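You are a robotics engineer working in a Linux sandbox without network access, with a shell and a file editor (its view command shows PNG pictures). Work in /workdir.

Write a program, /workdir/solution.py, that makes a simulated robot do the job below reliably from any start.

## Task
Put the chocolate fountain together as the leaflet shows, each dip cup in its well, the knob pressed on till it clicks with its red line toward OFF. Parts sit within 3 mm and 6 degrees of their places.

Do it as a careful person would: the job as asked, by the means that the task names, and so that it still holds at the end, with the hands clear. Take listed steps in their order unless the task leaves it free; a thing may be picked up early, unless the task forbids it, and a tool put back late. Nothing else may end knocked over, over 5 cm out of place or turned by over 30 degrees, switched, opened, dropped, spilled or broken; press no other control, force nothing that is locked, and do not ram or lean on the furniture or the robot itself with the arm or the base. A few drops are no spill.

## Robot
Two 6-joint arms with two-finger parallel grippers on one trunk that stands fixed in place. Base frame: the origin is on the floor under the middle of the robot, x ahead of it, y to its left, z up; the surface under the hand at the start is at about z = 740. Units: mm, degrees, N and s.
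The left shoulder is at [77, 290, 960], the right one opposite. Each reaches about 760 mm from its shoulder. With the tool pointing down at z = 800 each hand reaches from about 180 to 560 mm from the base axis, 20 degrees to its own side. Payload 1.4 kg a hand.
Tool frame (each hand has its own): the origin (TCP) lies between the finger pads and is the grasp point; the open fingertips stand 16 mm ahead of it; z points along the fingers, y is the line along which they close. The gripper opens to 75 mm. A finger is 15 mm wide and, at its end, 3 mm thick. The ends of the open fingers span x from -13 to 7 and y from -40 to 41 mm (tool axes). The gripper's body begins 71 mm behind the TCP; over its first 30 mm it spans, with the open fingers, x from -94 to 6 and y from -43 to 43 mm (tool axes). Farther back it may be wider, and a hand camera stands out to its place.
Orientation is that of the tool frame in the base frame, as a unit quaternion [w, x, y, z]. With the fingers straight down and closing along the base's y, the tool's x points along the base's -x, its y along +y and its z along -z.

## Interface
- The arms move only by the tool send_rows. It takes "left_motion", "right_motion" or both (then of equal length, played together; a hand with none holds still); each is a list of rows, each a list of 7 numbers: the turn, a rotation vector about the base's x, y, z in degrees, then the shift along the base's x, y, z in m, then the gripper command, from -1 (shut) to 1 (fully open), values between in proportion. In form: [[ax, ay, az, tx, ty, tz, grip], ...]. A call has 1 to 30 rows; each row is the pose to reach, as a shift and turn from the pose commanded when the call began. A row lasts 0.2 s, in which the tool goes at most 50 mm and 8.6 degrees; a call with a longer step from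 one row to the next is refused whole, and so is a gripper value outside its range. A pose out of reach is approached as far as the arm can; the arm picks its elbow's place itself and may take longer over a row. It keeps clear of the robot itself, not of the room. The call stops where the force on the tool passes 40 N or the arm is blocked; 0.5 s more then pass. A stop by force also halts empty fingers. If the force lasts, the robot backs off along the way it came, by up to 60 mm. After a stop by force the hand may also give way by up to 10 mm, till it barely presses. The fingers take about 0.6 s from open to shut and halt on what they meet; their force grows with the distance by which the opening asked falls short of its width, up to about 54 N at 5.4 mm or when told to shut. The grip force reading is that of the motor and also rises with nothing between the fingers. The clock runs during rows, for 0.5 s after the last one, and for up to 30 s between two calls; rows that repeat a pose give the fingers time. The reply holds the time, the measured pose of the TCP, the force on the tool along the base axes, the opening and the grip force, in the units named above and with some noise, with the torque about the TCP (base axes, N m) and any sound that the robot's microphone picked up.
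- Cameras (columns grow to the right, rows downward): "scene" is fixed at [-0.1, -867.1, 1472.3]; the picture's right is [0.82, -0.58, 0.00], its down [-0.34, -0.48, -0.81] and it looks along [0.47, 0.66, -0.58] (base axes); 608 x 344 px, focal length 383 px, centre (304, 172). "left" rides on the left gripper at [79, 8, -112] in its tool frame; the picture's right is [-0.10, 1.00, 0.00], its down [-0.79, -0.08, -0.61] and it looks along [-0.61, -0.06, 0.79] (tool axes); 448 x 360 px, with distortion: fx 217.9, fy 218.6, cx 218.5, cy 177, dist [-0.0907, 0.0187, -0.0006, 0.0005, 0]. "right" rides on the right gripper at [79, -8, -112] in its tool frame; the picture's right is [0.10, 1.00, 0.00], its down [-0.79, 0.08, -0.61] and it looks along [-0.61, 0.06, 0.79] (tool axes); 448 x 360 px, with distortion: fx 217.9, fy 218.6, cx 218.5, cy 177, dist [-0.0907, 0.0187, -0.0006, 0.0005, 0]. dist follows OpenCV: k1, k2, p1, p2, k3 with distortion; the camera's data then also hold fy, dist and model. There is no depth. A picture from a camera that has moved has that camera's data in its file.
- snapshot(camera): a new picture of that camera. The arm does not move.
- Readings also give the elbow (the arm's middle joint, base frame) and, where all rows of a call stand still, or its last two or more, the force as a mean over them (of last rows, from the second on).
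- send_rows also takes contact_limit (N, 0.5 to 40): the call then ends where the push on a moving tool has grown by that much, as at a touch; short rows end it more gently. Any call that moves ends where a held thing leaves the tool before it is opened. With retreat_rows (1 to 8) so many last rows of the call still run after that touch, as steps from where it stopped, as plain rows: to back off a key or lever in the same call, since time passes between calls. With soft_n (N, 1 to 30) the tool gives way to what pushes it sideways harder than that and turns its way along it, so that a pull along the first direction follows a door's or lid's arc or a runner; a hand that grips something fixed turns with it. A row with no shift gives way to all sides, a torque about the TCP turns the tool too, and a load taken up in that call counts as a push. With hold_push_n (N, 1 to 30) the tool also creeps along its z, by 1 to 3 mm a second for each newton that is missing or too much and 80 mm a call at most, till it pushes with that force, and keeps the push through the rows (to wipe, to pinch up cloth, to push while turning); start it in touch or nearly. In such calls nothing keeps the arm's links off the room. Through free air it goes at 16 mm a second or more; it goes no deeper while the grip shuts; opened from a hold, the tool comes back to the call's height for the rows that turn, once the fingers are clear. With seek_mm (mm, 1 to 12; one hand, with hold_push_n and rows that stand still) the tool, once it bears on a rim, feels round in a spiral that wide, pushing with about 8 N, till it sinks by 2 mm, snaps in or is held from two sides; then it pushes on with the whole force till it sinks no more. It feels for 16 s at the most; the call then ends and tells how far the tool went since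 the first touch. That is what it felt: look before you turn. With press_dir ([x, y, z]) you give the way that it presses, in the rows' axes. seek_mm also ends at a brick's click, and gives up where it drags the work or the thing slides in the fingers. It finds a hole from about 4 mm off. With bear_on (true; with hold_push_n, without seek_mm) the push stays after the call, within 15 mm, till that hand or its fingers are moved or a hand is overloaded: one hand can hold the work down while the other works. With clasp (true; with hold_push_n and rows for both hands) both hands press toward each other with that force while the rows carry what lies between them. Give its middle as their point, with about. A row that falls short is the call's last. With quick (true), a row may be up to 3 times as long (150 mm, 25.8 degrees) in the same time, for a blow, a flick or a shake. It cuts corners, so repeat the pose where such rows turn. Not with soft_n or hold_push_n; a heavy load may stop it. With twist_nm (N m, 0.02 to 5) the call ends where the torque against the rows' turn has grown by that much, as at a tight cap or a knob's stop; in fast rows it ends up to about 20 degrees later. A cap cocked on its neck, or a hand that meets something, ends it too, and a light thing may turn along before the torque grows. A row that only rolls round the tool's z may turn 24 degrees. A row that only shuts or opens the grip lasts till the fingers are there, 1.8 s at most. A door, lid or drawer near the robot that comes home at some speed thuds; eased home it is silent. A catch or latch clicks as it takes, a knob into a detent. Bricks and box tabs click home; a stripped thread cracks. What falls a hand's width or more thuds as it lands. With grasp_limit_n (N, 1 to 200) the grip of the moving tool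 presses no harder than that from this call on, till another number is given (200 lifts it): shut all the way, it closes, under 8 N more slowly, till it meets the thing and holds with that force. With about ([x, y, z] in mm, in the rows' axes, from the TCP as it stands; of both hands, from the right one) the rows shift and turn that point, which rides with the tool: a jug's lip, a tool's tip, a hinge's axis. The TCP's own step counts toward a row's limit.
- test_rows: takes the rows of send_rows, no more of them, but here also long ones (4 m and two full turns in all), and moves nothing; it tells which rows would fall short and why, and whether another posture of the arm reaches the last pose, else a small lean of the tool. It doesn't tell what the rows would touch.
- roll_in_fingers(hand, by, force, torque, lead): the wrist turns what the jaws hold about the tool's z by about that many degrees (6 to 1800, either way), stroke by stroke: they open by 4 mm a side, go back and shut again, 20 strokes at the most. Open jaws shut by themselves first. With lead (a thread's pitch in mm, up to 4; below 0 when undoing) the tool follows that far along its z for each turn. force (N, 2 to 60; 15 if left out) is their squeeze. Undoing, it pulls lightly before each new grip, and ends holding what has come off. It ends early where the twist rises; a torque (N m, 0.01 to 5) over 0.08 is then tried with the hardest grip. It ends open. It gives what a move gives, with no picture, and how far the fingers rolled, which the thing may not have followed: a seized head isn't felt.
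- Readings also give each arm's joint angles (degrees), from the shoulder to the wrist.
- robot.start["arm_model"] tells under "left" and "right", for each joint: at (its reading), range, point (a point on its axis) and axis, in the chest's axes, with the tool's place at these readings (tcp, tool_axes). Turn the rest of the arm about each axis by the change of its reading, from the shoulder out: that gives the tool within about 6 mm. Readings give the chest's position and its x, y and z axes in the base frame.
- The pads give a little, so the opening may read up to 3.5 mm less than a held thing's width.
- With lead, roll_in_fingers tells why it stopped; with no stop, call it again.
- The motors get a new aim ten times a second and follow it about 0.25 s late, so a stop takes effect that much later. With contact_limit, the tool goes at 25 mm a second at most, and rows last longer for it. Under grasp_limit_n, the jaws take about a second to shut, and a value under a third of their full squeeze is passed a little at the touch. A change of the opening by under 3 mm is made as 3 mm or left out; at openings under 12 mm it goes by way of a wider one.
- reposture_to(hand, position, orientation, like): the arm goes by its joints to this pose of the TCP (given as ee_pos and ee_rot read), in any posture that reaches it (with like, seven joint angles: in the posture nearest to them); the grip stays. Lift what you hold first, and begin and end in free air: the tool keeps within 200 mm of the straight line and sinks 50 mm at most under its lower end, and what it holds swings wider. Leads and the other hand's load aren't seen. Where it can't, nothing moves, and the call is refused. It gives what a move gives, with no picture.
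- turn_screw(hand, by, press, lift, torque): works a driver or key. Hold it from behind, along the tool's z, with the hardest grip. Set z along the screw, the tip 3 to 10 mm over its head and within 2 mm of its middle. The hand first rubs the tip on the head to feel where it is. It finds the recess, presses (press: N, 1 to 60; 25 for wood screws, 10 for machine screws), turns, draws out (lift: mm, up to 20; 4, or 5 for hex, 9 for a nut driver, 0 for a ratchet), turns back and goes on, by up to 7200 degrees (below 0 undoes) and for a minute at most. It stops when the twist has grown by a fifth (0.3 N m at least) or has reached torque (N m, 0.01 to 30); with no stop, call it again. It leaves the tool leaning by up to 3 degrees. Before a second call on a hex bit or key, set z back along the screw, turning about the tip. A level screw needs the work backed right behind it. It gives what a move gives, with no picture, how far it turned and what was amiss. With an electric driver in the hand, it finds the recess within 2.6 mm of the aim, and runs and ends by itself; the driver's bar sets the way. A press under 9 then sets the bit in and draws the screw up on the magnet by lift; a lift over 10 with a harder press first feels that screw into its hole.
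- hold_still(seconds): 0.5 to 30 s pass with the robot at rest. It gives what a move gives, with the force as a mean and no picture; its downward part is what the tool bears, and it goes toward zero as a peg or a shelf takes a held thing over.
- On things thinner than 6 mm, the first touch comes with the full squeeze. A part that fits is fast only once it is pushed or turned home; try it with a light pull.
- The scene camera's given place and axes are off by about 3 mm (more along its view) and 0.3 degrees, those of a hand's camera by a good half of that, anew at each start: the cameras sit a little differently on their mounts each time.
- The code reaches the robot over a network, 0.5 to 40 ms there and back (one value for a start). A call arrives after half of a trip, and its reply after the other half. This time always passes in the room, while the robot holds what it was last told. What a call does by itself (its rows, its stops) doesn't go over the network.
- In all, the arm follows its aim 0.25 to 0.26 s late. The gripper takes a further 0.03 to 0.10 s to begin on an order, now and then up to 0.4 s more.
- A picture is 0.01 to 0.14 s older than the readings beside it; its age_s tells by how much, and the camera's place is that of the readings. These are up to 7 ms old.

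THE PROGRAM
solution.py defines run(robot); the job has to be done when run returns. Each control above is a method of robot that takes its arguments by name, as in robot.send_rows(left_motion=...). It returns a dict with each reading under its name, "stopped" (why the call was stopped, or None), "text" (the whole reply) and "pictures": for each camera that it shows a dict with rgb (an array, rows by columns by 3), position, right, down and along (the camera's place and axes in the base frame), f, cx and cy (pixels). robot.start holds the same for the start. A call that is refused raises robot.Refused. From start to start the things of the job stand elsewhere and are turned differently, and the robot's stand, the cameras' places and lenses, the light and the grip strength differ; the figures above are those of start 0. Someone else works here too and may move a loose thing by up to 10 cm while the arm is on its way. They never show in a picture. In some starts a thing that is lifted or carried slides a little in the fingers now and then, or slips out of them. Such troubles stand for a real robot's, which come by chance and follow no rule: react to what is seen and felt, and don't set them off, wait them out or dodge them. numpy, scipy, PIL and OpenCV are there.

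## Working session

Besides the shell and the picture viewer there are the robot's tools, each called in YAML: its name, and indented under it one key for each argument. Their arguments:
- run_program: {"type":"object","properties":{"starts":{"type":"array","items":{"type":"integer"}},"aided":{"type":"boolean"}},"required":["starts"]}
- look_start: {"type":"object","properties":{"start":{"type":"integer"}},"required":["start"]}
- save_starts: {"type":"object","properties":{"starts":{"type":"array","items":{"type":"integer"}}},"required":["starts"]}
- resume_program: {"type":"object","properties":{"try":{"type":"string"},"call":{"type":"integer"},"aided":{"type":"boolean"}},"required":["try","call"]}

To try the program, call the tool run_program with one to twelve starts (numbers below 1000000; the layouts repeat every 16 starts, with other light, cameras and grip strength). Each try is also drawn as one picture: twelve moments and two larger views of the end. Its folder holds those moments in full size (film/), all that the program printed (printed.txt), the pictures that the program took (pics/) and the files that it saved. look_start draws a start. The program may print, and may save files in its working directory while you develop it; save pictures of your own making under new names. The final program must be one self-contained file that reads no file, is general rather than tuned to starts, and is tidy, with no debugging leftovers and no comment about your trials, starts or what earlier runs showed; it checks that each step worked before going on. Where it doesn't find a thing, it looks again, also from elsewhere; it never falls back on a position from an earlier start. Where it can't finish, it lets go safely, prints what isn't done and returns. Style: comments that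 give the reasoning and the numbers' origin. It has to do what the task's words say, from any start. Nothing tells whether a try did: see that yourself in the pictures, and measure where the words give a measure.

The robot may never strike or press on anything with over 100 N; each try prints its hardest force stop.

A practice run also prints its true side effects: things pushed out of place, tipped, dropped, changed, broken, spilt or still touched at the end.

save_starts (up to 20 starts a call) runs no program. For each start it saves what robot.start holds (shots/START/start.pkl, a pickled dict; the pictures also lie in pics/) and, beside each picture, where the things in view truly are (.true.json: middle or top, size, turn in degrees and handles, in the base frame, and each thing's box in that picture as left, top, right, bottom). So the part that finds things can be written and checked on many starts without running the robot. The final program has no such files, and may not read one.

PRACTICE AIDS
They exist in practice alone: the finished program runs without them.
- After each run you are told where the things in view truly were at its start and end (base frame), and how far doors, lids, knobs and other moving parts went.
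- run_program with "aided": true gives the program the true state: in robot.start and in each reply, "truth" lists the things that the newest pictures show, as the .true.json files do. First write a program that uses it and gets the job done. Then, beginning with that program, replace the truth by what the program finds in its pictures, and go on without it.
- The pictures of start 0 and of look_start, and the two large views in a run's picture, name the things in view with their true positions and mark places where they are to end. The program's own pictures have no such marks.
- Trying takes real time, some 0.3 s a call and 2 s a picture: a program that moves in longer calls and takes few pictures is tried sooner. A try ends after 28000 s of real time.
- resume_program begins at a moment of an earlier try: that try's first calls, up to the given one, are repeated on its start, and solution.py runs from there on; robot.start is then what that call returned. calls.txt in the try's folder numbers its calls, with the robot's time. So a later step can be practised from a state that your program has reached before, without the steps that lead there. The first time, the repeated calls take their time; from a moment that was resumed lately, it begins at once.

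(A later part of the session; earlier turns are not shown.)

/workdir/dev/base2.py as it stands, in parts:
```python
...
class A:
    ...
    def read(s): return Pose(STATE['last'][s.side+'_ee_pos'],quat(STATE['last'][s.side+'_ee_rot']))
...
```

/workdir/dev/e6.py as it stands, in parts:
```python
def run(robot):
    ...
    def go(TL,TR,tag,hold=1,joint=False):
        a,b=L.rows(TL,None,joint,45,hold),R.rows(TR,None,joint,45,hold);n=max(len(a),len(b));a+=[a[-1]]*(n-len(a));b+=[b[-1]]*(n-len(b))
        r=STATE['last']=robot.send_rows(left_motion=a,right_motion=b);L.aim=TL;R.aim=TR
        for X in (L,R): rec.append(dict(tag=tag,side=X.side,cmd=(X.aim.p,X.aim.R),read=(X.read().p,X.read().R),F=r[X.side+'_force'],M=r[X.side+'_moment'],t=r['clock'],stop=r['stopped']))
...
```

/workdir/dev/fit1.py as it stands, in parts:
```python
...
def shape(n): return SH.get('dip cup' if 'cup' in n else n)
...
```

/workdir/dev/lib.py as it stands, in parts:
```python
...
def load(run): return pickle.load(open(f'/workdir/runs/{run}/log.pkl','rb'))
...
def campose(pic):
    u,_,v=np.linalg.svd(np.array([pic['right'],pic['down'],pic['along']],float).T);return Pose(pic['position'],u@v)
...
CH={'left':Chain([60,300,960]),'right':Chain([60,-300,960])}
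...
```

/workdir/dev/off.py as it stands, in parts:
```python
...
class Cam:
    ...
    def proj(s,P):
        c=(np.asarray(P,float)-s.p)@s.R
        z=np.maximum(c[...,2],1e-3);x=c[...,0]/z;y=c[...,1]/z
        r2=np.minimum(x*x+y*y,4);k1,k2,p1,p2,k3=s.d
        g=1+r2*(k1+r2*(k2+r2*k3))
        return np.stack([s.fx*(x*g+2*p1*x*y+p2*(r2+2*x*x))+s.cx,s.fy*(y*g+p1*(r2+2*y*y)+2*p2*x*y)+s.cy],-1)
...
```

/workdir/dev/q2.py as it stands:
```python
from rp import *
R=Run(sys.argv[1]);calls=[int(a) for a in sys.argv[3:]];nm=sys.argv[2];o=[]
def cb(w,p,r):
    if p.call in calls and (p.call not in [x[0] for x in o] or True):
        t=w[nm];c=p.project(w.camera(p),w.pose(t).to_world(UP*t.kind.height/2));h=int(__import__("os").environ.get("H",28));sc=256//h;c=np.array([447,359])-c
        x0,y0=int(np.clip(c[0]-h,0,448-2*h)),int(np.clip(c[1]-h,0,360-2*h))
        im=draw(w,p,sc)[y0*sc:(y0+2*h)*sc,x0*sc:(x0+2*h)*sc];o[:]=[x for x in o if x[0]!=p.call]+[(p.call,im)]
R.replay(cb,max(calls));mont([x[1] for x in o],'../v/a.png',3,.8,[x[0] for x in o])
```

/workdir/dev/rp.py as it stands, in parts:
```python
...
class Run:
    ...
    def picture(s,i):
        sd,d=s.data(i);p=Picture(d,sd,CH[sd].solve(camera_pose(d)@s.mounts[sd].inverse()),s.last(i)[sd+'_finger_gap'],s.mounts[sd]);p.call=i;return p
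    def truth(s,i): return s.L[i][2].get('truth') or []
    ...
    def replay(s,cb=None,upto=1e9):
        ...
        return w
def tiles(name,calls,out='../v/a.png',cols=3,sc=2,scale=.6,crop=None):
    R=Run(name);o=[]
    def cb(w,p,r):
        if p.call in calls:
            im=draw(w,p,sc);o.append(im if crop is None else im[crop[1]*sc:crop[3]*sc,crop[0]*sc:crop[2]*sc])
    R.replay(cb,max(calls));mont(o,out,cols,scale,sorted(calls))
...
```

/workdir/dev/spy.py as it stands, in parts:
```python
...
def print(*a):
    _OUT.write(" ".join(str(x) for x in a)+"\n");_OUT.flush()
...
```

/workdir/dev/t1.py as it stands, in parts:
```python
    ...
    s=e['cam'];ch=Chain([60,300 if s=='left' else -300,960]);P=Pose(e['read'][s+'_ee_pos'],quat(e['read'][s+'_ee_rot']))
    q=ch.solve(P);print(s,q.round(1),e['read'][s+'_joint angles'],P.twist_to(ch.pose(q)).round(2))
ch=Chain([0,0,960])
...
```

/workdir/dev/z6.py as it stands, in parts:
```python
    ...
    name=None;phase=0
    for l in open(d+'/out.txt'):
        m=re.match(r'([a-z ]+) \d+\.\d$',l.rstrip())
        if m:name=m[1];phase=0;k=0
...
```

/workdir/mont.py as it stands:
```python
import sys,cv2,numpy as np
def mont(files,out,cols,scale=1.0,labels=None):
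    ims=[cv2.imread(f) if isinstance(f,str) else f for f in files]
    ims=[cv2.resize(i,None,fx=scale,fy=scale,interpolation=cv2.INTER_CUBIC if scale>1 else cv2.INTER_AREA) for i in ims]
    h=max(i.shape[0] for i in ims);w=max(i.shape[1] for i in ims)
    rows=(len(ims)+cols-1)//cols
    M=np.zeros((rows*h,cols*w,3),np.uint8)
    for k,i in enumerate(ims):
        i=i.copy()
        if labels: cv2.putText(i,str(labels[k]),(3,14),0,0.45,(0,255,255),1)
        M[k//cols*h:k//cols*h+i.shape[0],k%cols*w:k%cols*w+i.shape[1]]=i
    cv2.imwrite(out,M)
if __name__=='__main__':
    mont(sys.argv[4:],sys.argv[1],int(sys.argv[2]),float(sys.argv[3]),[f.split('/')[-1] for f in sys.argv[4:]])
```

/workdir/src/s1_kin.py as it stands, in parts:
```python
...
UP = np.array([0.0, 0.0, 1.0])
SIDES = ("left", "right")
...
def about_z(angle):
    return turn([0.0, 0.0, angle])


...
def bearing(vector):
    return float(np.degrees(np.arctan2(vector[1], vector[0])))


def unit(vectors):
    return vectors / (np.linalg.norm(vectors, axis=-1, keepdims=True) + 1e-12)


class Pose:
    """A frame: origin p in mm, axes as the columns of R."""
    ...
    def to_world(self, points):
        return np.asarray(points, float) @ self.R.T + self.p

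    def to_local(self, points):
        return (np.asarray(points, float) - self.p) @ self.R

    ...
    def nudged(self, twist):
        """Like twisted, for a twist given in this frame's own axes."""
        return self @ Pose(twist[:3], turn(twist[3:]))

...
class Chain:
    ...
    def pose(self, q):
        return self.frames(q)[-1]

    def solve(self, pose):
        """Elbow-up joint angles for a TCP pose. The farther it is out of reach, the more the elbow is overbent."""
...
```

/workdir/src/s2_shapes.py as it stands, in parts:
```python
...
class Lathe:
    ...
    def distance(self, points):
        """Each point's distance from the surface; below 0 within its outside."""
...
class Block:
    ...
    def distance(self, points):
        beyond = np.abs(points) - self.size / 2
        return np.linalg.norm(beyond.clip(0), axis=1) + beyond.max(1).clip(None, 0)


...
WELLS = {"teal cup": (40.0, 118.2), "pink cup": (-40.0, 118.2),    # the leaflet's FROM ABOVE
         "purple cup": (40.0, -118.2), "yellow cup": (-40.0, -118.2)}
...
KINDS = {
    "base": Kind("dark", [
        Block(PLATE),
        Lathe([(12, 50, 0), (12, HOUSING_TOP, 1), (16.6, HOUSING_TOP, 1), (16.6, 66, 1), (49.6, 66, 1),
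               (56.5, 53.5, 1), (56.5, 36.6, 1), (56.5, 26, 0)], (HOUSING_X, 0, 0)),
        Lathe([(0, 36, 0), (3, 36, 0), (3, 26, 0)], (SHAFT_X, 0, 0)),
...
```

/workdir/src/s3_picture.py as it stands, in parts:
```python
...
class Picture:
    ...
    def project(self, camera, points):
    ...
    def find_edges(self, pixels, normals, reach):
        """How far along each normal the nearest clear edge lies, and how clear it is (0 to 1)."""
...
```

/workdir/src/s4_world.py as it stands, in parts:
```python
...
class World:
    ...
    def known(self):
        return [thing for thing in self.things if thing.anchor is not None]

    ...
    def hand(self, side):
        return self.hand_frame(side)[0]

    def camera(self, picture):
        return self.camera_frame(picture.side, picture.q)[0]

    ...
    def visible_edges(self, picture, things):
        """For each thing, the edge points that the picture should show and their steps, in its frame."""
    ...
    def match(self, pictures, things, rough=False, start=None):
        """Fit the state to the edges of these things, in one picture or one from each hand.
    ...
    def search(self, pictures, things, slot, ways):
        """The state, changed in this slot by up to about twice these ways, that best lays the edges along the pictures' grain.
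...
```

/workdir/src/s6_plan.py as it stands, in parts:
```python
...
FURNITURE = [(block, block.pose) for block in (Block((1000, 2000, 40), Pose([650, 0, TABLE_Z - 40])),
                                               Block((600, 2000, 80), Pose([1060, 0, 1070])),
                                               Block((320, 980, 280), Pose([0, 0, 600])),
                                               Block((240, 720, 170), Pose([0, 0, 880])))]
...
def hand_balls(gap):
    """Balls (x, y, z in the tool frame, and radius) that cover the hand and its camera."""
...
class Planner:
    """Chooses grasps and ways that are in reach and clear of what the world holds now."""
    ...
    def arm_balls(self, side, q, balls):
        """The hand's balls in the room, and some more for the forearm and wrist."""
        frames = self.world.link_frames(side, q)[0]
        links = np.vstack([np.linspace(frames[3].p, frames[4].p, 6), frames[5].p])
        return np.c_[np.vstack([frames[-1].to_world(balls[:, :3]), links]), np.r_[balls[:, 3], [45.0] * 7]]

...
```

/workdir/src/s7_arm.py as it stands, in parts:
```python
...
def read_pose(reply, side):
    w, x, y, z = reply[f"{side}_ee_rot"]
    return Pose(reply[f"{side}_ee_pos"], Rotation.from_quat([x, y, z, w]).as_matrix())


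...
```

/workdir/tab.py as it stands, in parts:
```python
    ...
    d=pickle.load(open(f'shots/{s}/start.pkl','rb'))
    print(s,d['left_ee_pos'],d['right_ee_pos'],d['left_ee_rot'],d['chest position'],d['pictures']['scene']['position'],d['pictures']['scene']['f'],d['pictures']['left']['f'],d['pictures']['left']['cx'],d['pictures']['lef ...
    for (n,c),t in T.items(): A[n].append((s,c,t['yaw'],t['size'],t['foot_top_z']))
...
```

```bash
cd /workdir/dev; export OMP_NUM_THREADS=1 OPENBLAS_NUM_THREADS=1; cat > z7.py <<'E'
# collect close pictures of each part with the camera as tracked and the part where it truly is
from rp import *
import re
out=[]
for name in sys.argv[2:]:
    R=Run(name);calls={}
    for l in open(R.dir+'/out.txt'):
        m=re.match(r'([a-z ]+) \d+\.\d$',l.rstrip())
        if m:nm=m[1]
        m=re.match(r'  #(\d+) ([lr])([\d.]+) base.*\| .*lean ([\d.]+) \| err \[(.*?)\] tilt (\d+)',l)
        if m and int(m[6])==0 and float(m[3])>.7:calls[int(m[1])]=nm,np.array(m[5].split(),float)
    def cb(w,p,r):
        if p.call in calls:
            nm,e=calls[p.call];T=[t for t in w.known() if t.name==nm];cam=w.camera(p);t=min(T,key=lambda t:np.linalg.norm(w.pose(t).p-w.hand(p.side).p))
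            P=w.pose(t);c=P.to_world(UP*t.kind.height/2)-w.pose(w['base']).R@e
            E=w.visible_edges(p,[t])
            if t in E:out.append(dict(run=name,call=p.call,name=nm,cam=(cam.p,cam.R),foot=c-UP*t.kind.height/2,R=about_z(bearing(P.R[:,0])),edges=E[t],held=t.carrier in SIDES,seated=t.carrier is w['base']))
    R.replay(cb)
pickle.dump(out,open(sys.argv[1],'wb'))
E
(python3 z7.py c1.pkl 025_start32 025_start33 025_start36 025_start37 & python3 z7.py c2.pkl 029_start35 029_start39 029_start40 029_start41 029_start37; wait); ls -la c1.pkl c2.pkl; cat > z8.py <<'E'
from rp import *
D=pickle.load(open('c1.pkl','rb'))+pickle.load(open('c2.pkl','rb'));Rs={}
def fit(D,feat,n):
    items=[]
    for d in D:
        R=Rs.setdefault(d['run'],None) or Run(d['run']);Rs[d['run']]=R;items.append((d,R.picture(d['call']),np.zeros(5)))
    th=np.zeros(n)
    for it,reach in enumerate((5,4,3,2,2)):
        A=np.eye(n)*.01;b=-A@th;loc=[]
        for d,p,x in items:
            cam=Pose(*d['cam']);P,S=d['edges'];F=feat(P)
            def pix(x,th,P=P):return p.project(cam,Pose(d['foot'],d['R']).nudged(np.r_[x,0]).to_world(P+F@th))
            u=pix(x,th);st=pix(x,th,P+S)-u;nr=unit(st[:,::-1]*[-1,1]);ln=np.minimum(np.linalg.norm(st,axis=1)/4,1)
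            miss,cl=p.find_edges(u,nr,np.full(len(u),float(reach)));w=cl*ln/(1+(miss/(.3*reach))**2)
            Jx=np.array([((pix(x+.01*e,th)-u)*nr).sum(1)/.01 for e in np.eye(5)]).T;Jt=np.array([((pix(x,th+.01*e)-u)*nr).sum(1)/.01 for e in np.eye(n)]).T
            pr=np.diag(1/np.array([1.3,1.3,.7,.6,.6])**2);H=np.linalg.inv((Jx.T*w)@Jx+pr);g=(Jx.T*w)@miss-pr@x;C=(Jt.T*w)@Jx
            A+=(Jt.T*w)@Jt-C@H@C.T;b+=(Jt.T*w)@miss-C@H@g;loc.append((H,g,C))
        dt=np.linalg.solve(A,b);th+=dt
        for (d,p,x),(H,g,C) in zip(items,loc):x+=H@(g-C.T@dt)
    return th.round(2),np.sqrt(np.diag(np.linalg.inv(A))).round(2),len(items)
def cupfeat(P):
    rad=unit(P*[1,1,0]);z=P[:,2];F=np.zeros((len(P),3,6));bot=z<.01;top=z>45.5;side=~bot&~top
    F[side,:,0]=rad[side]*(1-z[side,None]/44.5);F[side,:,1]=rad[side]*z[side,None]/44.5;F[bot,:,2]=rad[bot];F[bot,2,3]=1;F[top,:,4]=rad[top];F[top,2,5]=1;return F
if __name__=='__main__':
    for n in WELLS:print(n,*fit([d for d in D if d['name']==n],cupfeat,6))
    print('all',*fit([d for d in D if d['name'] in WELLS],cupfeat,6))
    print('held',*fit([d for d in D if d['name'] in WELLS and d['held']],cupfeat,6))
E
python3 z8.py
```

```text
-rw-r--r-- 1 agent agent 1036367 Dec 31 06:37 c1.pkl
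-rw-r--r-- 1 agent agent 1455229 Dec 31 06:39 c2.pkl
teal cup [-0.84 -0.98 -0.72  0.84 -0.43  1.66] [0.08 0.09 0.12 0.23 0.06 0.14] 46
pink cup [-0.57 -0.48 -0.29  1.26 -0.35  1.48] [0.09 0.09 0.11 0.26 0.07 0.17] 38
purple cup [-1.09 -0.56 -0.59  1.43 -0.41  1.77] [0.11 0.1  0.15 0.34 0.07 0.21] 32
yellow cup [-0.66 -0.5  -0.23  1.64 -0.31  1.89] [0.1  0.1  0.13 0.34 0.06 0.2 ] 36
all [-0.71 -0.61 -0.41  1.31 -0.37  1.68] [0.05 0.05 0.06 0.14 0.03 0.09] 152
held [-0.67 -1.47 -0.58  1.18 -0.65  1.62] [0.07 0.11 0.09 0.21 0.08 0.13] 53
```

```bash
cd /workdir/dev; export OMP_NUM_THREADS=1 OPENBLAS_NUM_THREADS=1; cat > z9.py <<'E'
from z8 import *
def feat(P):
    F=np.zeros((len(P),3,3));F[:,:,0]=unit(P*[1,1,0]);F[:,2,1]=1;F[:,2,2]=P[:,2]/H-.5;return F
for n in ['knob','basin','long sleeve','large tier','short sleeve','medium tier','small tier','crown','teal cup','yellow cup']:
    H=KINDS[n].height
    print('%-12s'%n,'standing',*fit([d for d in D if d['name']==n and not d['held'] and not d['seated']],feat,3)[::2],'held',*fit([d for d in D if d['name']==n and d['held']],feat,3)[::2],'seated',*fit([d for d in D if d['name']==n and d['seated']],feat,3)[::2])
E
python3 z9.py
```

```text
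knob         standing [-0.06 -0.12  0.05] 18 held [-0.24  0.64  0.52] 18 seated [ 0.44  1.67 -1.47] 9
basin        standing [-0.32  0.28  0.54] 18 held [-0.3   0.05  1.19] 7 seated [-0.14  0.92 -0.3 ] 8
long sleeve  standing [-0.22 -0.19 -0.02] 17 held [-0.47  0.3  -0.04] 17 seated [-0.27  0.02 -0.67] 8
large tier   standing [-0.26  0.04 -0.04] 11 held [-0.29  0.19  0.5 ] 6 seated [-0.06 -0.09 -0.2 ] 7
short sleeve standing [ 0.04  0.34 -0.73] 28 held [-0.05  0.35 -0.1 ] 20 seated [ 0.03  0.14 -0.68] 14
medium tier  standing [-0.28  0.25  0.22] 15 held [-0.19 -0.04  0.56] 17 seated [-0.02 -0.38  0.2 ] 6
small tier   standing [-0.43  0.23  0.08] 11 held [-0.09 -0.03  0.51] 14 seated [-0.07 -0.38  0.29] 7
crown        standing [-0.19  0.17  0.18] 14 held [-0.25  0.42  0.3 ] 6 seated [-0.16  0.45  0.19] 7
teal cup     standing [-0.75  1.57  1.09] 22 held [-0.93  1.18  0.58] 16 seated [-0.05  3.25 -3.04] 8
yellow cup   standing [-0.3   1.81  0.19] 15 held [-0.76  1.39  0.98] 14 seated [ 0.04  3.3  -0.19] 7
```

```bash
cd /workdir/dev; export OMP_NUM_THREADS=1 OPENBLAS_NUM_THREADS=1; cat > z10.py <<'E'
from rp import *
R=Run(sys.argv[1]);side=sys.argv[2]
for i in map(int,sys.argv[3:]):
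    w=R.replay(None,i-1);r=R.L[i][2];q=CH[side].solve(read_pose(r,side));w.q[side]=q
    print(i,R.L[i][0],r['stopped'],'q',q,'read',r[side+'_joint angles'],'F',r[side+'_force'],'M',r[side+'_moment'],'elbow',r[side+'_elbow'],'hand',w.hand(side).p,w.hand(side).R[:,2])
    pl=Planner(w);B=pl.arm_balls(side,q,hand_balls(round(r[side+'_finger_gap'])))
    for t in w.known():
        for s in t.kind.solids:
            d=s.distance((w.pose(t)@s.pose).to_local(B[:,:3]))-B[:,3]
            if d.min()<40:print('  ',t.name,w.pose(t).p,round(d.min(),1),B[d.argmin()],d.argmin(),len(B))
    for s,P in FURNITURE:
        d=s.distance(P.to_local(B[:,:3]))-B[:,3]
        if d.min()<60:print('  furn',P.p,round(d.min(),1),B[d.argmin()])
    print('  truth',[(t['name'],t['centre'],t['tilt']) for c in R.L[i-3:i+8] for t in c[2].get('truth') or [] if 'auger' in t['name']][::3])
E
python3 z10.py 029_start40 right 90 91; head -30 ../runs/029_start40/out.txt | grep -E "holder|leaflet"; grep -E "^ *(88|89|90|91|92)\b" ../runs/029_start40/calls.txt | cut -c1-200; ls ../runs/029_start40/film
```

```text
90 send_rows stopped in row 21 (right hand): the arm was blocked (hand on something outside); the commanded pose is now the measured one q [ -2.86  38.3   61.75  31.4   27.25 -31.52] read [-2.8, 38.2, 0.0, 61.9, 31.2, 62.9, -31.4] F [-2.9, 0.0, 0.8] M [0.01, 0.04, 0.11] elbow [242.9, -308.9, 1167.2] hand [ 647.6  -265.63  996.55] [ 0.67  0.42 -0.61]
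  truth [('fountain auger', [519.0, -242.0, 864.0], 0), ('auger holder', [519.0, -242.0, 770.0], 0), ('fountain auger', [519.0, -242.0, 864.0], 0), ('auger holder', [519.0, -242.0, 770.0], 0), ('fountain auger', [519.0, -242.0, 864.0], 0), ('fountain auger', [519.0, -242.0, 864.0], 0), ('auger holder', [519.0, -242.0, 770.0], 0)]
91 send_rows stopped in row 6 (right hand): the force on the tool passed its limit at 46 N (the readings are from after the stop); the commanded pose is now the measured one q [ -2.89  38.24  61.82  31.32  26.89 -31.26] read [-2.9, 38.3, 0.0, 61.7, 31.4, 63.1, -31.3] F [-7.6, 0.0, 0.8] M [-0.01, 0.03, 0.13] elbow [242.9, -308.9, 1167.2] hand [ 647.69 -266.83  996.55] [ 0.68  0.41 -0.61]
  truth [('fountain auger', [519.0, -242.0, 864.0], 0), ('auger holder', [519.0, -242.0, 770.0], 0), ('fountain auger', [519.0, -242.0, 864.0], 0), ('auger holder', [519.0, -242.0, 770.0], 0), ('fountain auger', [519.0, -242.0, 864.0], 0), ('fountain auger', [519.0, -242.0, 864.0], 0), ('auger holder', [519.0, -242.0, 770.0], 0)]
holder 0.58
leaflet 0.48
holder 0.67
leaflet 0.5
88 139.3 s send_rows
89 146.1 s send_rows
90 151.3 s send_rows
91 170.7 s send_rows
92 174.5 s send_rows
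00_0s.png
01_38s.png
02_63s.png
03_95s.png
04_139s.png
05_190s.png
06_268s.png
07_335s.png
08_410s.png
09_572s.png
10_697s.png
11_832s.png
```

```bash
cd /workdir/dev; python3 - <<'E'
from rp import *
R=Run('029_start40')
for i in (89,90,91):
    r=R.L[i][2];k=R.L[i][1];print(i,{a:len(b) for a,b in k.items()},r['right_ee_pos'],r['right_ee_rot'],r['text'][:400].replace('\n',' | '))
    if 'right_motion' in k:print(np.array(k['right_motion'])[:,:6].round(3)[[0,4,5,9,14,19,20,21,-1] if i==90 else [0,1,2,3,4,5,6,7,-1]]*[1,1,1,1000,1000,1000])
o=[cv2.imread(R.dir+'/film/'+f) for f in('04_139s.png','05_190s.png')];print(o[0].shape);cv2.imwrite('../v/a.png',np.hstack(o))
E
```

```text
89 {'right_motion': 30} [624.9, -272.8, 1012.8] [0.346, -0.267, 0.893, 0.104] clock: 146.1 | left_ee_pos: [282.8, 448.0, 1042.3] | left_ee_rot: [0.106, -0.294, 0.949, 0.048] | left_force: [0.5, -1.2, -0.3] | left_moment: [0.07, 0.03, 0.04] | left_finger_gap: 34.3 | left_gripper_force: 0.0 | left_joint angles: [-32.5, -2.0, 0.0, 91.5, 77.3, 92.1, 1.6] | left_elbow: [69.1, 306.1, 1224.3] | right_ee_pos: [624.9, -272.8, 1012.8] | right_ee_rot: [0.346, -0.267, 0.893, 0.104] | right_force: [-7.2, 1.3
[[   0.04    0.16    0.11   -0.      0.      9.  ]
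 [   0.08    0.04    0.12    1.      0.     38.  ]
 [   0.03    0.05    0.11    1.     -0.     71.  ]
 [  -0.01    0.07    0.1     0.     -1.    104.  ]
 [  -0.04    0.07    0.08    1.     -2.    137.  ]
 [  -0.05    0.08    0.06    1.     -2.    161.  ]
 [  -0.06    0.08    0.06    0.     -3.    170.  ]
 [  -0.76    0.79   -0.26    5.     -6.    165.  ]
 [ -16.38   17.19  -15.28  182.   -247.    163.  ]]
90 {'right_motion': 21} [646.8, -273.5, 1001.6] [0.445, -0.313, 0.834, 0.087] clock: 151.3 | left_ee_pos: [283.2, 448.1, 1041.9] | left_ee_rot: [0.106, -0.294, 0.949, 0.048] | left_force: [0.0, -0.1, 0.3] | left_moment: [0.05, 0.03, 0.0] | left_finger_gap: 34.3 | left_gripper_force: 0.1 | left_joint angles: [-32.5, -1.9, 0.0, 91.4, 77.3, 92.1, 1.6] | left_elbow: [69.1, 306.1, 1224.3] | right_ee_pos: [646.8, -273.5, 1001.6] | right_ee_rot: [0.445, -0.313, 0.834, 0.087] | right_force: [-2.9, 0.0, Traceback (most recent call last):
  File "<stdin>", line 5, in <module>
IndexError: index 21 is out of bounds for axis 0 with size 21
```

View /workdir/v/a.png

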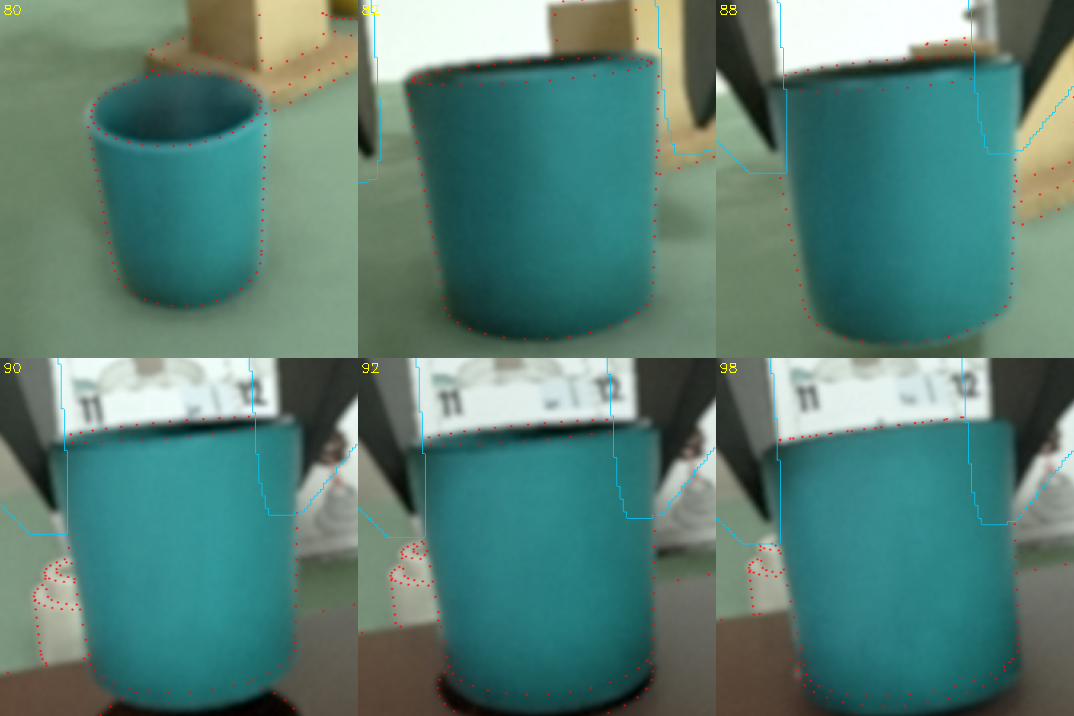

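```bash
cd /workdir/dev; python3 - <<'E'
from rp import *
R=Run('029_start40')
for i in (90,91):
    r=R.L[i][2];k=R.L[i][1];print(i,r['right_ee_pos'])
    print((np.array(k['right_motion'])[:22:3,:6]*[1,1,1,1000,1000,1000]).round(0))
print(R.L[89][2]['right_ee_pos'],R.L[88][2]['right_ee_pos'],R.L[112][2]['right_ee_pos'],R.L[112][2]['right_joint angles'],R.L[112][2]['stopped'])
o=[cv2.imread(R.dir+'/film/'+f) for f in('04_139s.png','05_190s.png')];print(o[0].shape);cv2.imwrite('../v/a.png',np.hstack(o))
E
```

```text
90 [646.8, -273.5, 1001.6]
[[  -0.    0.   -0.    1.   -3.   -0.]
 [  -0.    0.   -0.    2.   -5.   -0.]
 [  -0.   -0.   -0.    3.   -5.   -4.]
 [  -0.   -0.   -0.    4.   -4.  -13.]
 [  -0.   -0.   -0.    4.   -4.  -27.]
 [  -0.   -0.   -0.    6.   -4.  -51.]
 [  -0.    0.   -0.    9.   -3. -109.]]
91 [646.9, -274.7, 1001.6]
[[  -0.    1.   -0.    0.   -0.   -9.]
 [  -0.   10.   -4.   -4.   -5. -101.]]
[624.9, -272.8, 1012.8] [447.7, -32.5, 847.7] [643.3, -281.9, 874.1] [-2.6, 49.7, 0.0, 64.5, 28.3, 67.7, -27.2] None
(400, 640, 3)
```

View /workdir/v/a.png

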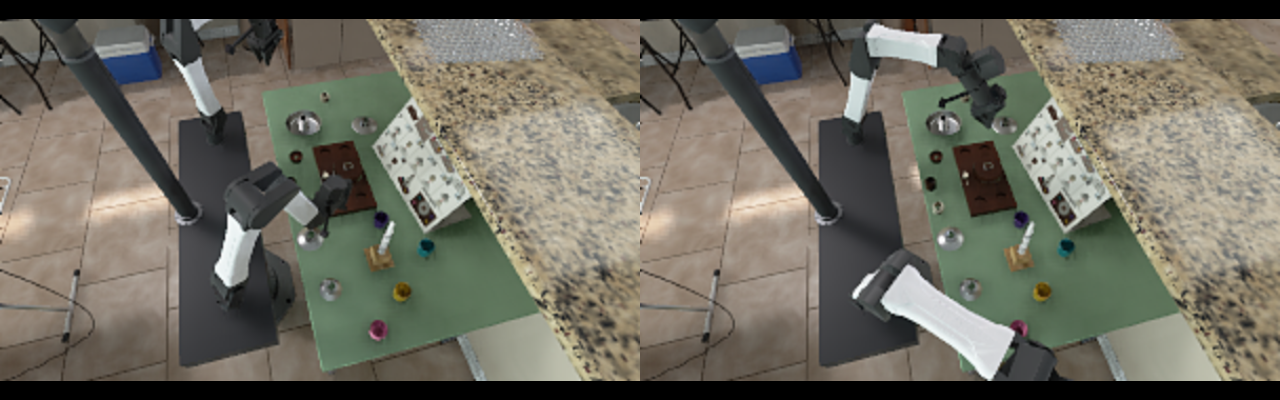

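```bash
cd /workdir/dev; export OMP_NUM_THREADS=1 OPENBLAS_NUM_THREADS=1; cat > z11.py <<'E'
from rp import *
R=Run(sys.argv[1]);calls=[int(a) for a in sys.argv[2:]];o=[]
def lines(proj,im,sc):
    for x,z,c in((760,1070,(0,0,255)),(760,1150,(0,255,255)),(660,1070,(255,0,0)),(660,1040,(255,255,0))):
        for u in proj(np.array([(x,y,z) for y in range(-900,900,25)],float)):
            if np.abs(u).max()<3000:cv2.circle(im,tuple(((u+.5)*sc).astype(int)),2,c,-1)
def cb(w,p,r):
    if p.call in calls:
        im=cv2.resize(p.rgb[...,::-1],None,fx=1.4,fy=1.4);lines(lambda P:p.project(w.camera(p),P),im,1.4);o.append(im[::-1,::-1].copy())
R.replay(cb,max(calls))
d=R.start['pictures']['scene'];im=cv2.imread(glob.glob(R.dir+'/pics/000_scene.png')[0]);cam=campose(d)
lines(lambda P:cam.to_local(P)[:,:2]/cam.to_local(P)[:,2:]*d['f']+[d['cx'],d['cy']],im,1);big=np.zeros_like(o[0]);big[:344,:608]=im;o.append(big)
mont(o,'../v/a.png',3,.9,sorted(calls)+[0])
E
python3 z11.py 029_start40 113 115 119 21 30
```

```text
(no output)
```

View /workdir/v/a.png

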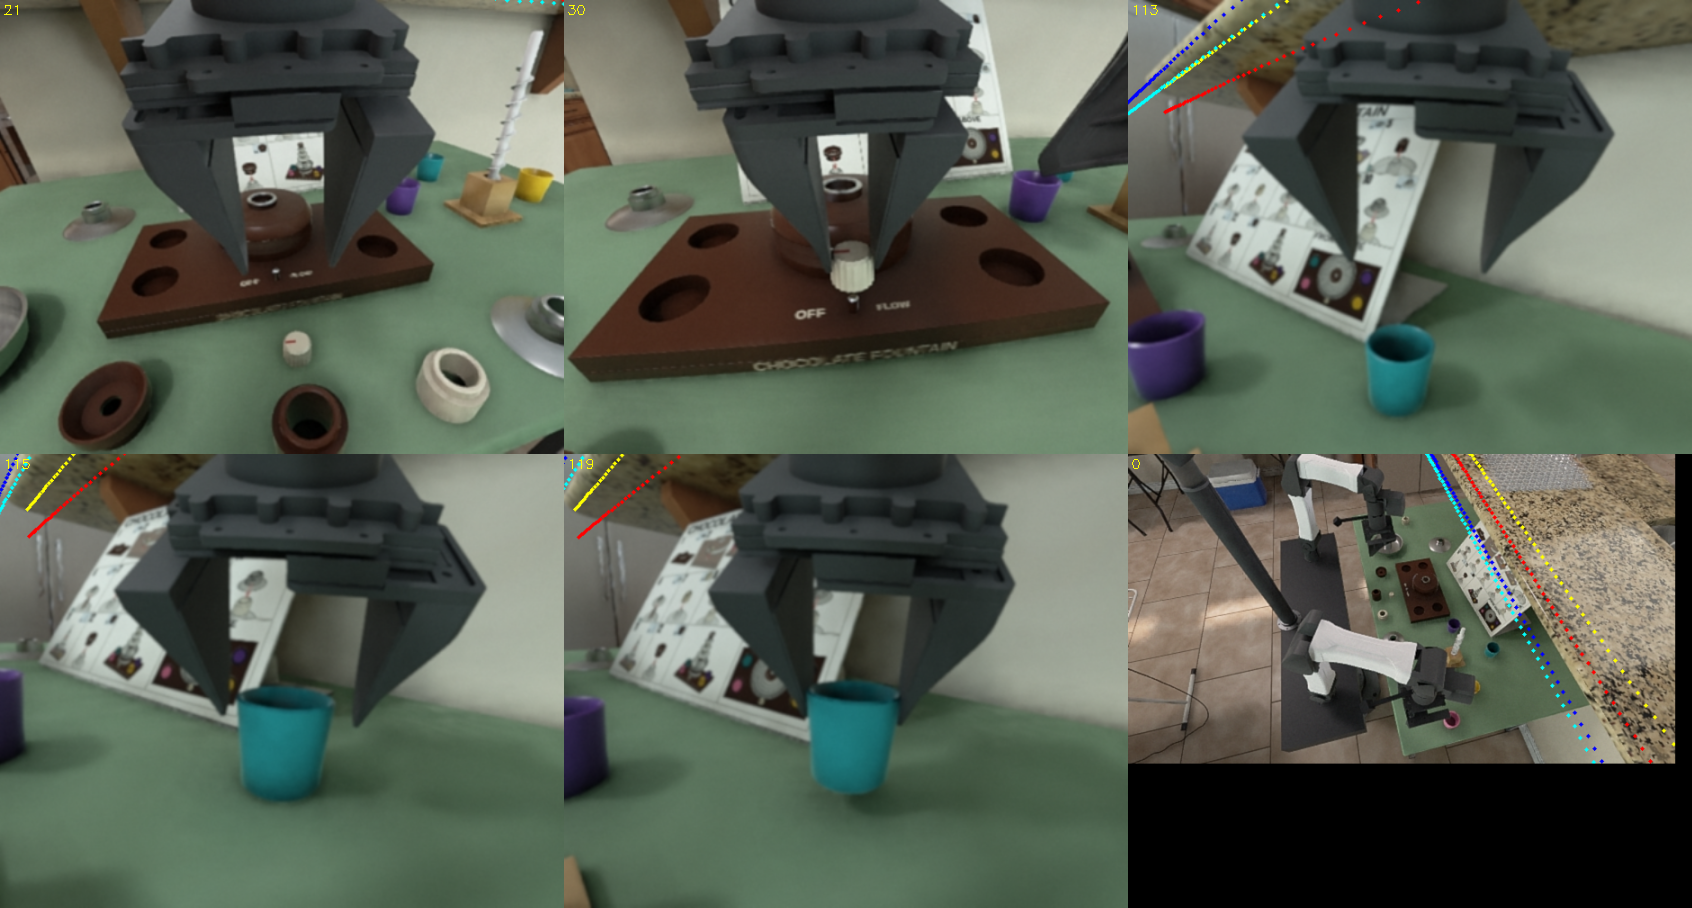

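```bash
cd /workdir/dev; export OMP_NUM_THREADS=1 OPENBLAS_NUM_THREADS=1; cat > z11.py <<'E'
from rp import *
R=Run(sys.argv[1]);o=[]
C=eval(sys.argv[2]);cols=[(0,0,255),(0,255,255),(255,0,0),(255,255,0),(0,255,0),(255,0,255)]
def lines(proj,im,sc):
    for (x,z),c in zip(C,cols):
        for u in proj(np.array([(x,y,z) for y in range(-900,1500,40)],float)):
            if np.abs(u).max()<3000:cv2.circle(im,tuple(((u+.5)*sc).astype(int)),2,c,-1)
w=R.replay(None,19)
for i in map(int,sys.argv[3:]):
    p=R.picture(i);im=cv2.resize(p.rgb[...,::-1],None,fx=1.8,fy=1.8);lines(lambda P:p.project(w.camera(p),P),im,1.8);o.append(im[::-1,::-1][:400].copy());print(i,p.side,w.camera(p).p)
d=R.start['pictures']['scene'];im=cv2.resize(cv2.imread(glob.glob(R.dir+'/pics/000_scene.png')[0]),None,fx=2,fy=2);cam=campose(d);print(cam.p)
lines(lambda P:cam.to_local(P)[:,:2]/cam.to_local(P)[:,2:]*d['f']+[d['cx'],d['cy']],im,2);o.append(im[200:600,400:400+o[0].shape[1]].copy())
mont(o,'../v/a.png',2,1,sys.argv[3:]+[0])
E
python3 z11.py 029_start40 "[(756,1050),(720,1070),(684,1090),(648,1110),(612,1130)]" 11 12 14 15 17
```

```text
11 left [ 339.63  482.02 1115.98]
12 right [ 313.27  -93.15 1120.96]
14 left [ 384.15  287.28 1115.72]
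15 right [ 381.03 -272.98 1118.13]
17 left [ 308.2   101.47 1117.03]
[ 239.2 -587.  1730.6]
```

View /workdir/v/a.png

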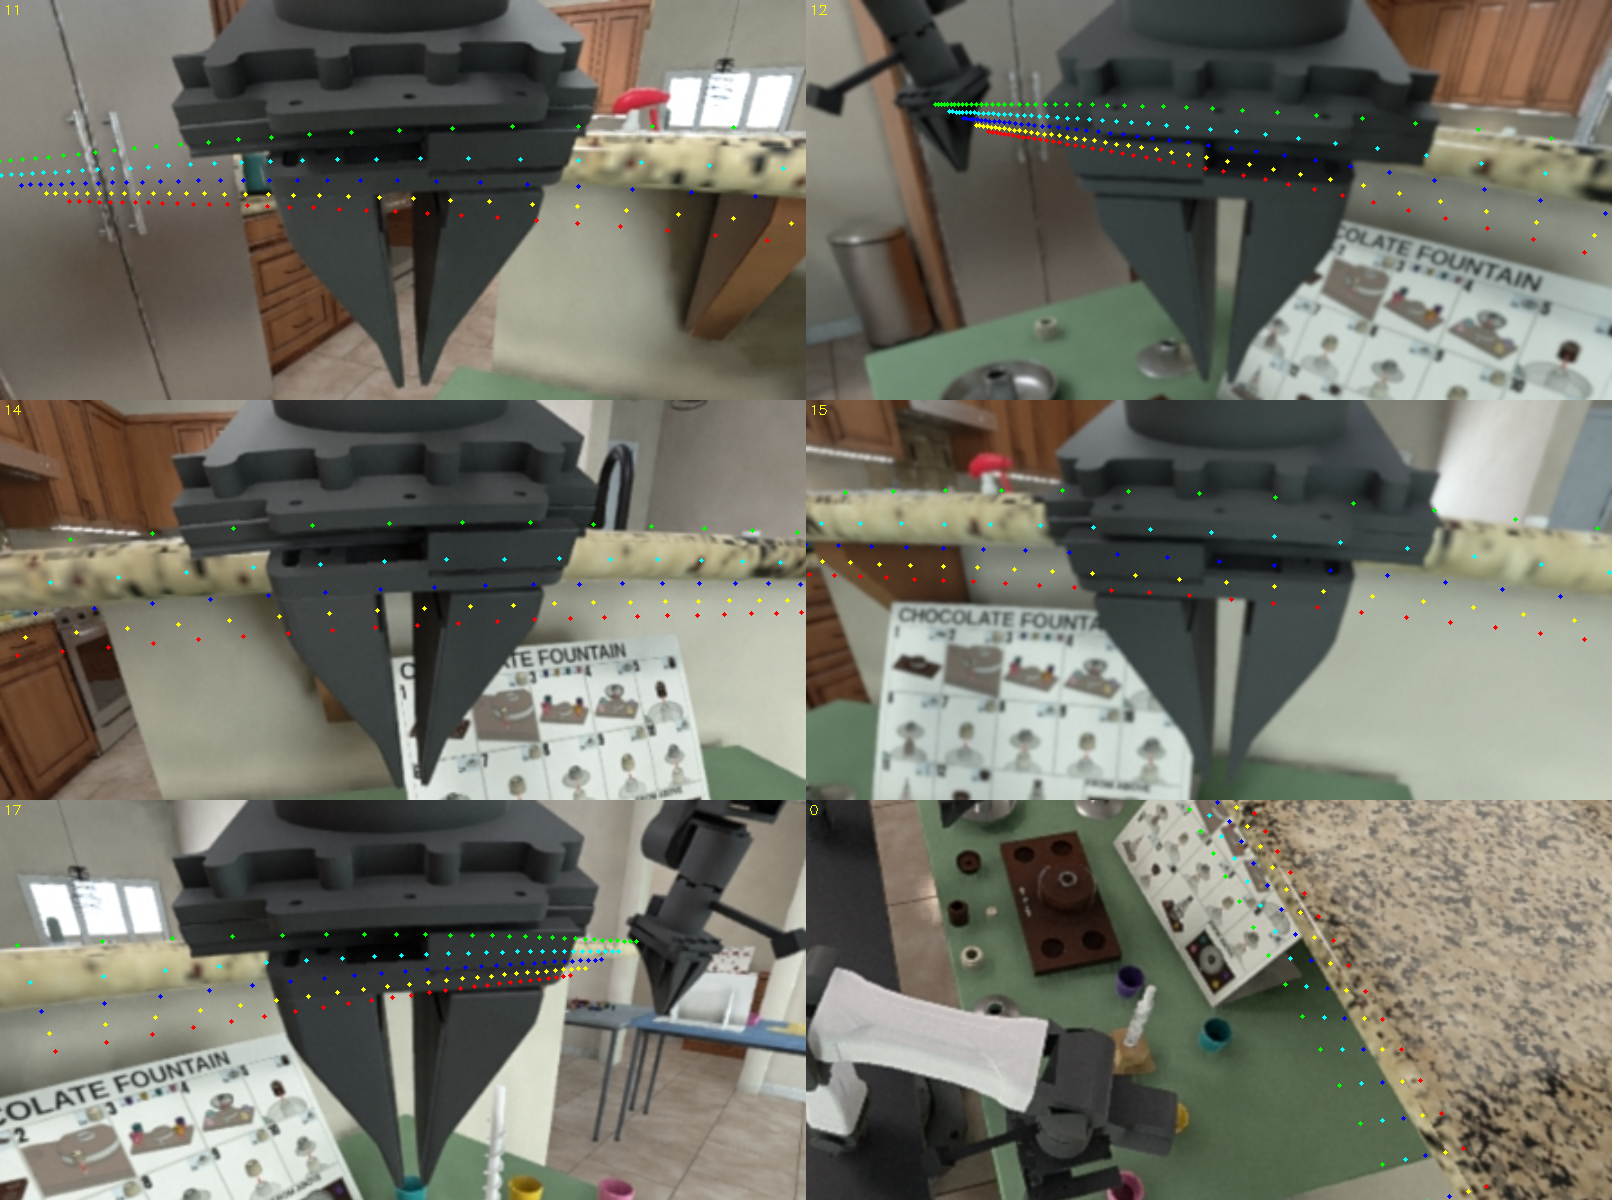

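```bash
cd /workdir/dev; export OMP_NUM_THREADS=1 OPENBLAS_NUM_THREADS=1; cat > z12.py <<'E'
from lib import *
o=[];names=[]
for d in sorted(glob.glob('../runs/008*')+glob.glob('../runs/009*'))+sorted(glob.glob('../runs/029*')):
    j=json.load(open(d+'/pics/000_scene.json')) if glob.glob(d+'/pics/000_scene.json') else pickle.load(open(d+'/calls.pkl','rb'))[0][2]['pictures']['scene']
    im=cv2.imread(d+'/pics/000_scene.png');cam=campose(j)
    G=np.stack(np.meshgrid(np.arange(900,500,-2.),np.arange(700,-700,-7.),[1095.],indexing='ij'),-1)[:,:,0]
    l=cam.to_local(G);u=(l[...,:2]/l[...,2:]*j['f']+[j['cx'],j['cy']]-.5).astype(np.float32)
    r=cv2.remap(im,u,None,cv2.INTER_LINEAR)
    for x in(800,700,600):r[(900-x)//2,::4]=(0,0,255)
    o.append(r);names.append(d.split('start')[1]+' %d'%cam.p[2])
mont(o,'../v/a.png',8,1,names)
E
python3 z12.py
```

```text
(no output)
```

View /workdir/v/a.png

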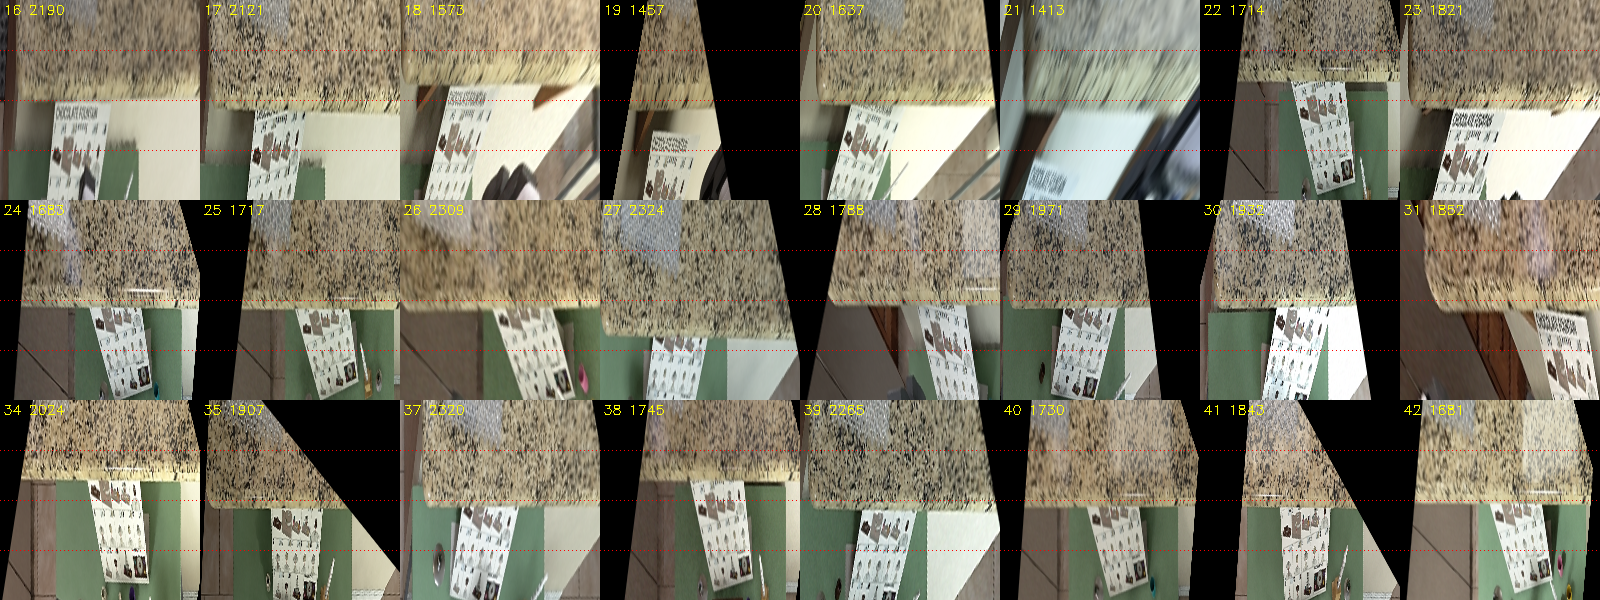

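```bash
cd /workdir; grep -v -E "^  (line|mark)" runs/029_start37/out.txt | sed -n '/^large tier [0-9][0-9]/,/^@/p' | sed -E 's/ +/ /g; s/np.float64//g; s/nudge \[[^]]*\] //' | cut -c1-175 | head -24; cd dev;  python3 - <<'E'
from rp import *
import re
R=Run('029_start37');t=open(R.dir+'/out.txt').read();c=int(re.search(r'@ 7 call (\d+)',t)[1]);print(c)
for i in range(c,c+14):
    n,k,r=R.L[i]
    if n=='snapshot':print(i,[(t['centre'],t['tilt']) for t in r['truth'] if 'large' in t['name']])
    else:print(i,r['clock'],r['left_ee_pos'],r['left_joint angles'],r['left_finger_gap'],r['left_force'])
E
```

```text
large tier 292.8
 direct 42.5 take [ 33.2 1000000. ] leave [9.7 7.1]
 plan 42.5 left [ 55.9 -0.7 321. ] None
 sightings []
 jump? left 0.70 -> 0.70 of 133 [-0.7 -1.3 -0.9 0.2 0.6 0. ]
 #201 l0.70 base 0.00 rest [-0.1 -0.6 -0.2] | large 0.70/133 seat [ 226.7 363. -152. ] lean 0.0 | err [-0.7 3. -0. ] tilt 0 
 settle 3 [-0.5 -0.5 -2.8] [-0. -0.3 0.1]
 jump? left 0.67 -> 0.75 of 102 [ 4.6 0.3 -6.8 -0.3 0.9 0.5]
 #205 l0.67 base 0.00 rest [ 0.2 0.2 -0.3] | large 0.67/102 seat [ 226.9 363. -152. ] lean 0.0 | err [-0.5 3. -0. ] tilt 0 
 settle 3 [ 1.2 0. -0.3] [0. 0. 0.]
 gap 0.0 39.7
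 UNABLE the fingers did not close on it
large tier 317.4
 MISSING ['large tier']
large 1.16
 direct 1000006.7 take [1000000. 1000000.] leave [9.2 7.1]
 plan 1000006.7 right [ 31.8 317. 387.1] None
 UNABLE no grasp is in reach and clear of other things
large tier 340.8
 direct 1000006.7 take [1000000. 1000000.] leave [9.2 7.1]
 plan 1000006.7 right [ 31.8 317. 387.1] None
 UNABLE no grasp is in reach and clear of other things
large tier 340.8
 MISSING []
199
199 [([752.0, 290.0, 756.0], 0)]
200 298.4 [703.0, 293.4, 821.0] [0.3, 58.8, 0.0, 66.9, 2.0, 88.9, -0.4] 61.6 [-2.1, 0.6, 1.6]
201 [([752.0, 290.0, 756.0], 0)]
202 302.9 [752.6, 294.9, 760.2] [0.1, 83.8, 0.0, 30.4, 13.8, 88.8, -0.3] 61.6 [6.6, 0.2, 0.7]
203 304.1 [750.1, 295.0, 751.0] [0.1, 84.5, 0.0, 30.7, 13.4, 88.5, -0.6] 61.6 [-14.2, 0.0, 1.9]
204 305.2 [750.9, 294.5, 752.0] [0.1, 85.0, 0.0, 29.3, 14.4, 88.6, -0.6] 61.6 [3.5, -0.8, -1.5]
205 [([752.0, 290.0, 756.0], 0)]
206 307.0 [750.5, 293.6, 749.5] [0.2, 86.4, 0.0, 26.7, 16.2, 88.7, -0.6] 61.6 [9.9, 0.0, -1.0]
207 308.4 [752.5, 293.8, 758.2] [0.2, 83.2, 0.0, 32.3, 12.1, 88.8, -0.6] 61.6 [-15.0, 0.2, 1.4]
208 310.1 [753.8, 294.0, 754.3] [0.3, 86.5, 0.0, 25.9, 16.0, 88.8, -0.6] 61.6 [9.7, 0.1, -1.6]
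209 311.4 [749.8, 294.5, 748.1] [0.2, 86.6, 0.0, 26.6, 16.3, 88.9, -0.7] 0.0 [-13.9, -0.9, 3.3]
210 312.7 [751.2, 294.4, 750.1] [0.3, 86.4, 0.0, 26.6, 16.0, 89.1, -0.8] 62.1 [-13.1, 0.6, 3.2]
211 317.4 [699.3, 294.4, 807.4] [0.4, 60.2, 0.0, 66.2, 3.2, 89.2, -0.9] 62.1 [-3.5, -0.2, -1.0]
212 322.0 [308.3, 449.9, 1038.0] [-31.4, 5.5, 0.0, 84.6, 79.6, 90.4, 2.9] 62.1 [-0.7, -0.9, -5.3]
```

```bash
cd /workdir/dev; export OMP_NUM_THREADS=1 OPENBLAS_NUM_THREADS=1; H=100 python3 q2.py 029_start37 "large tier" 201 205; python3 - <<'E'
import cv2,numpy as np
a=cv2.imread('../v/a.png');cv2.imwrite('../v/a.png',cv2.resize(a[:,:a.shape[1]*2//3],None,fx=2,fy=2,interpolation=cv2.INTER_CUBIC))
E
grep -h -E "^  settle" ../runs/025*/out.txt ../runs/029*/out.txt | awk '{print $2}' | sort | uniq -c
```

```text
    132 1
     36 2
     29 3
```

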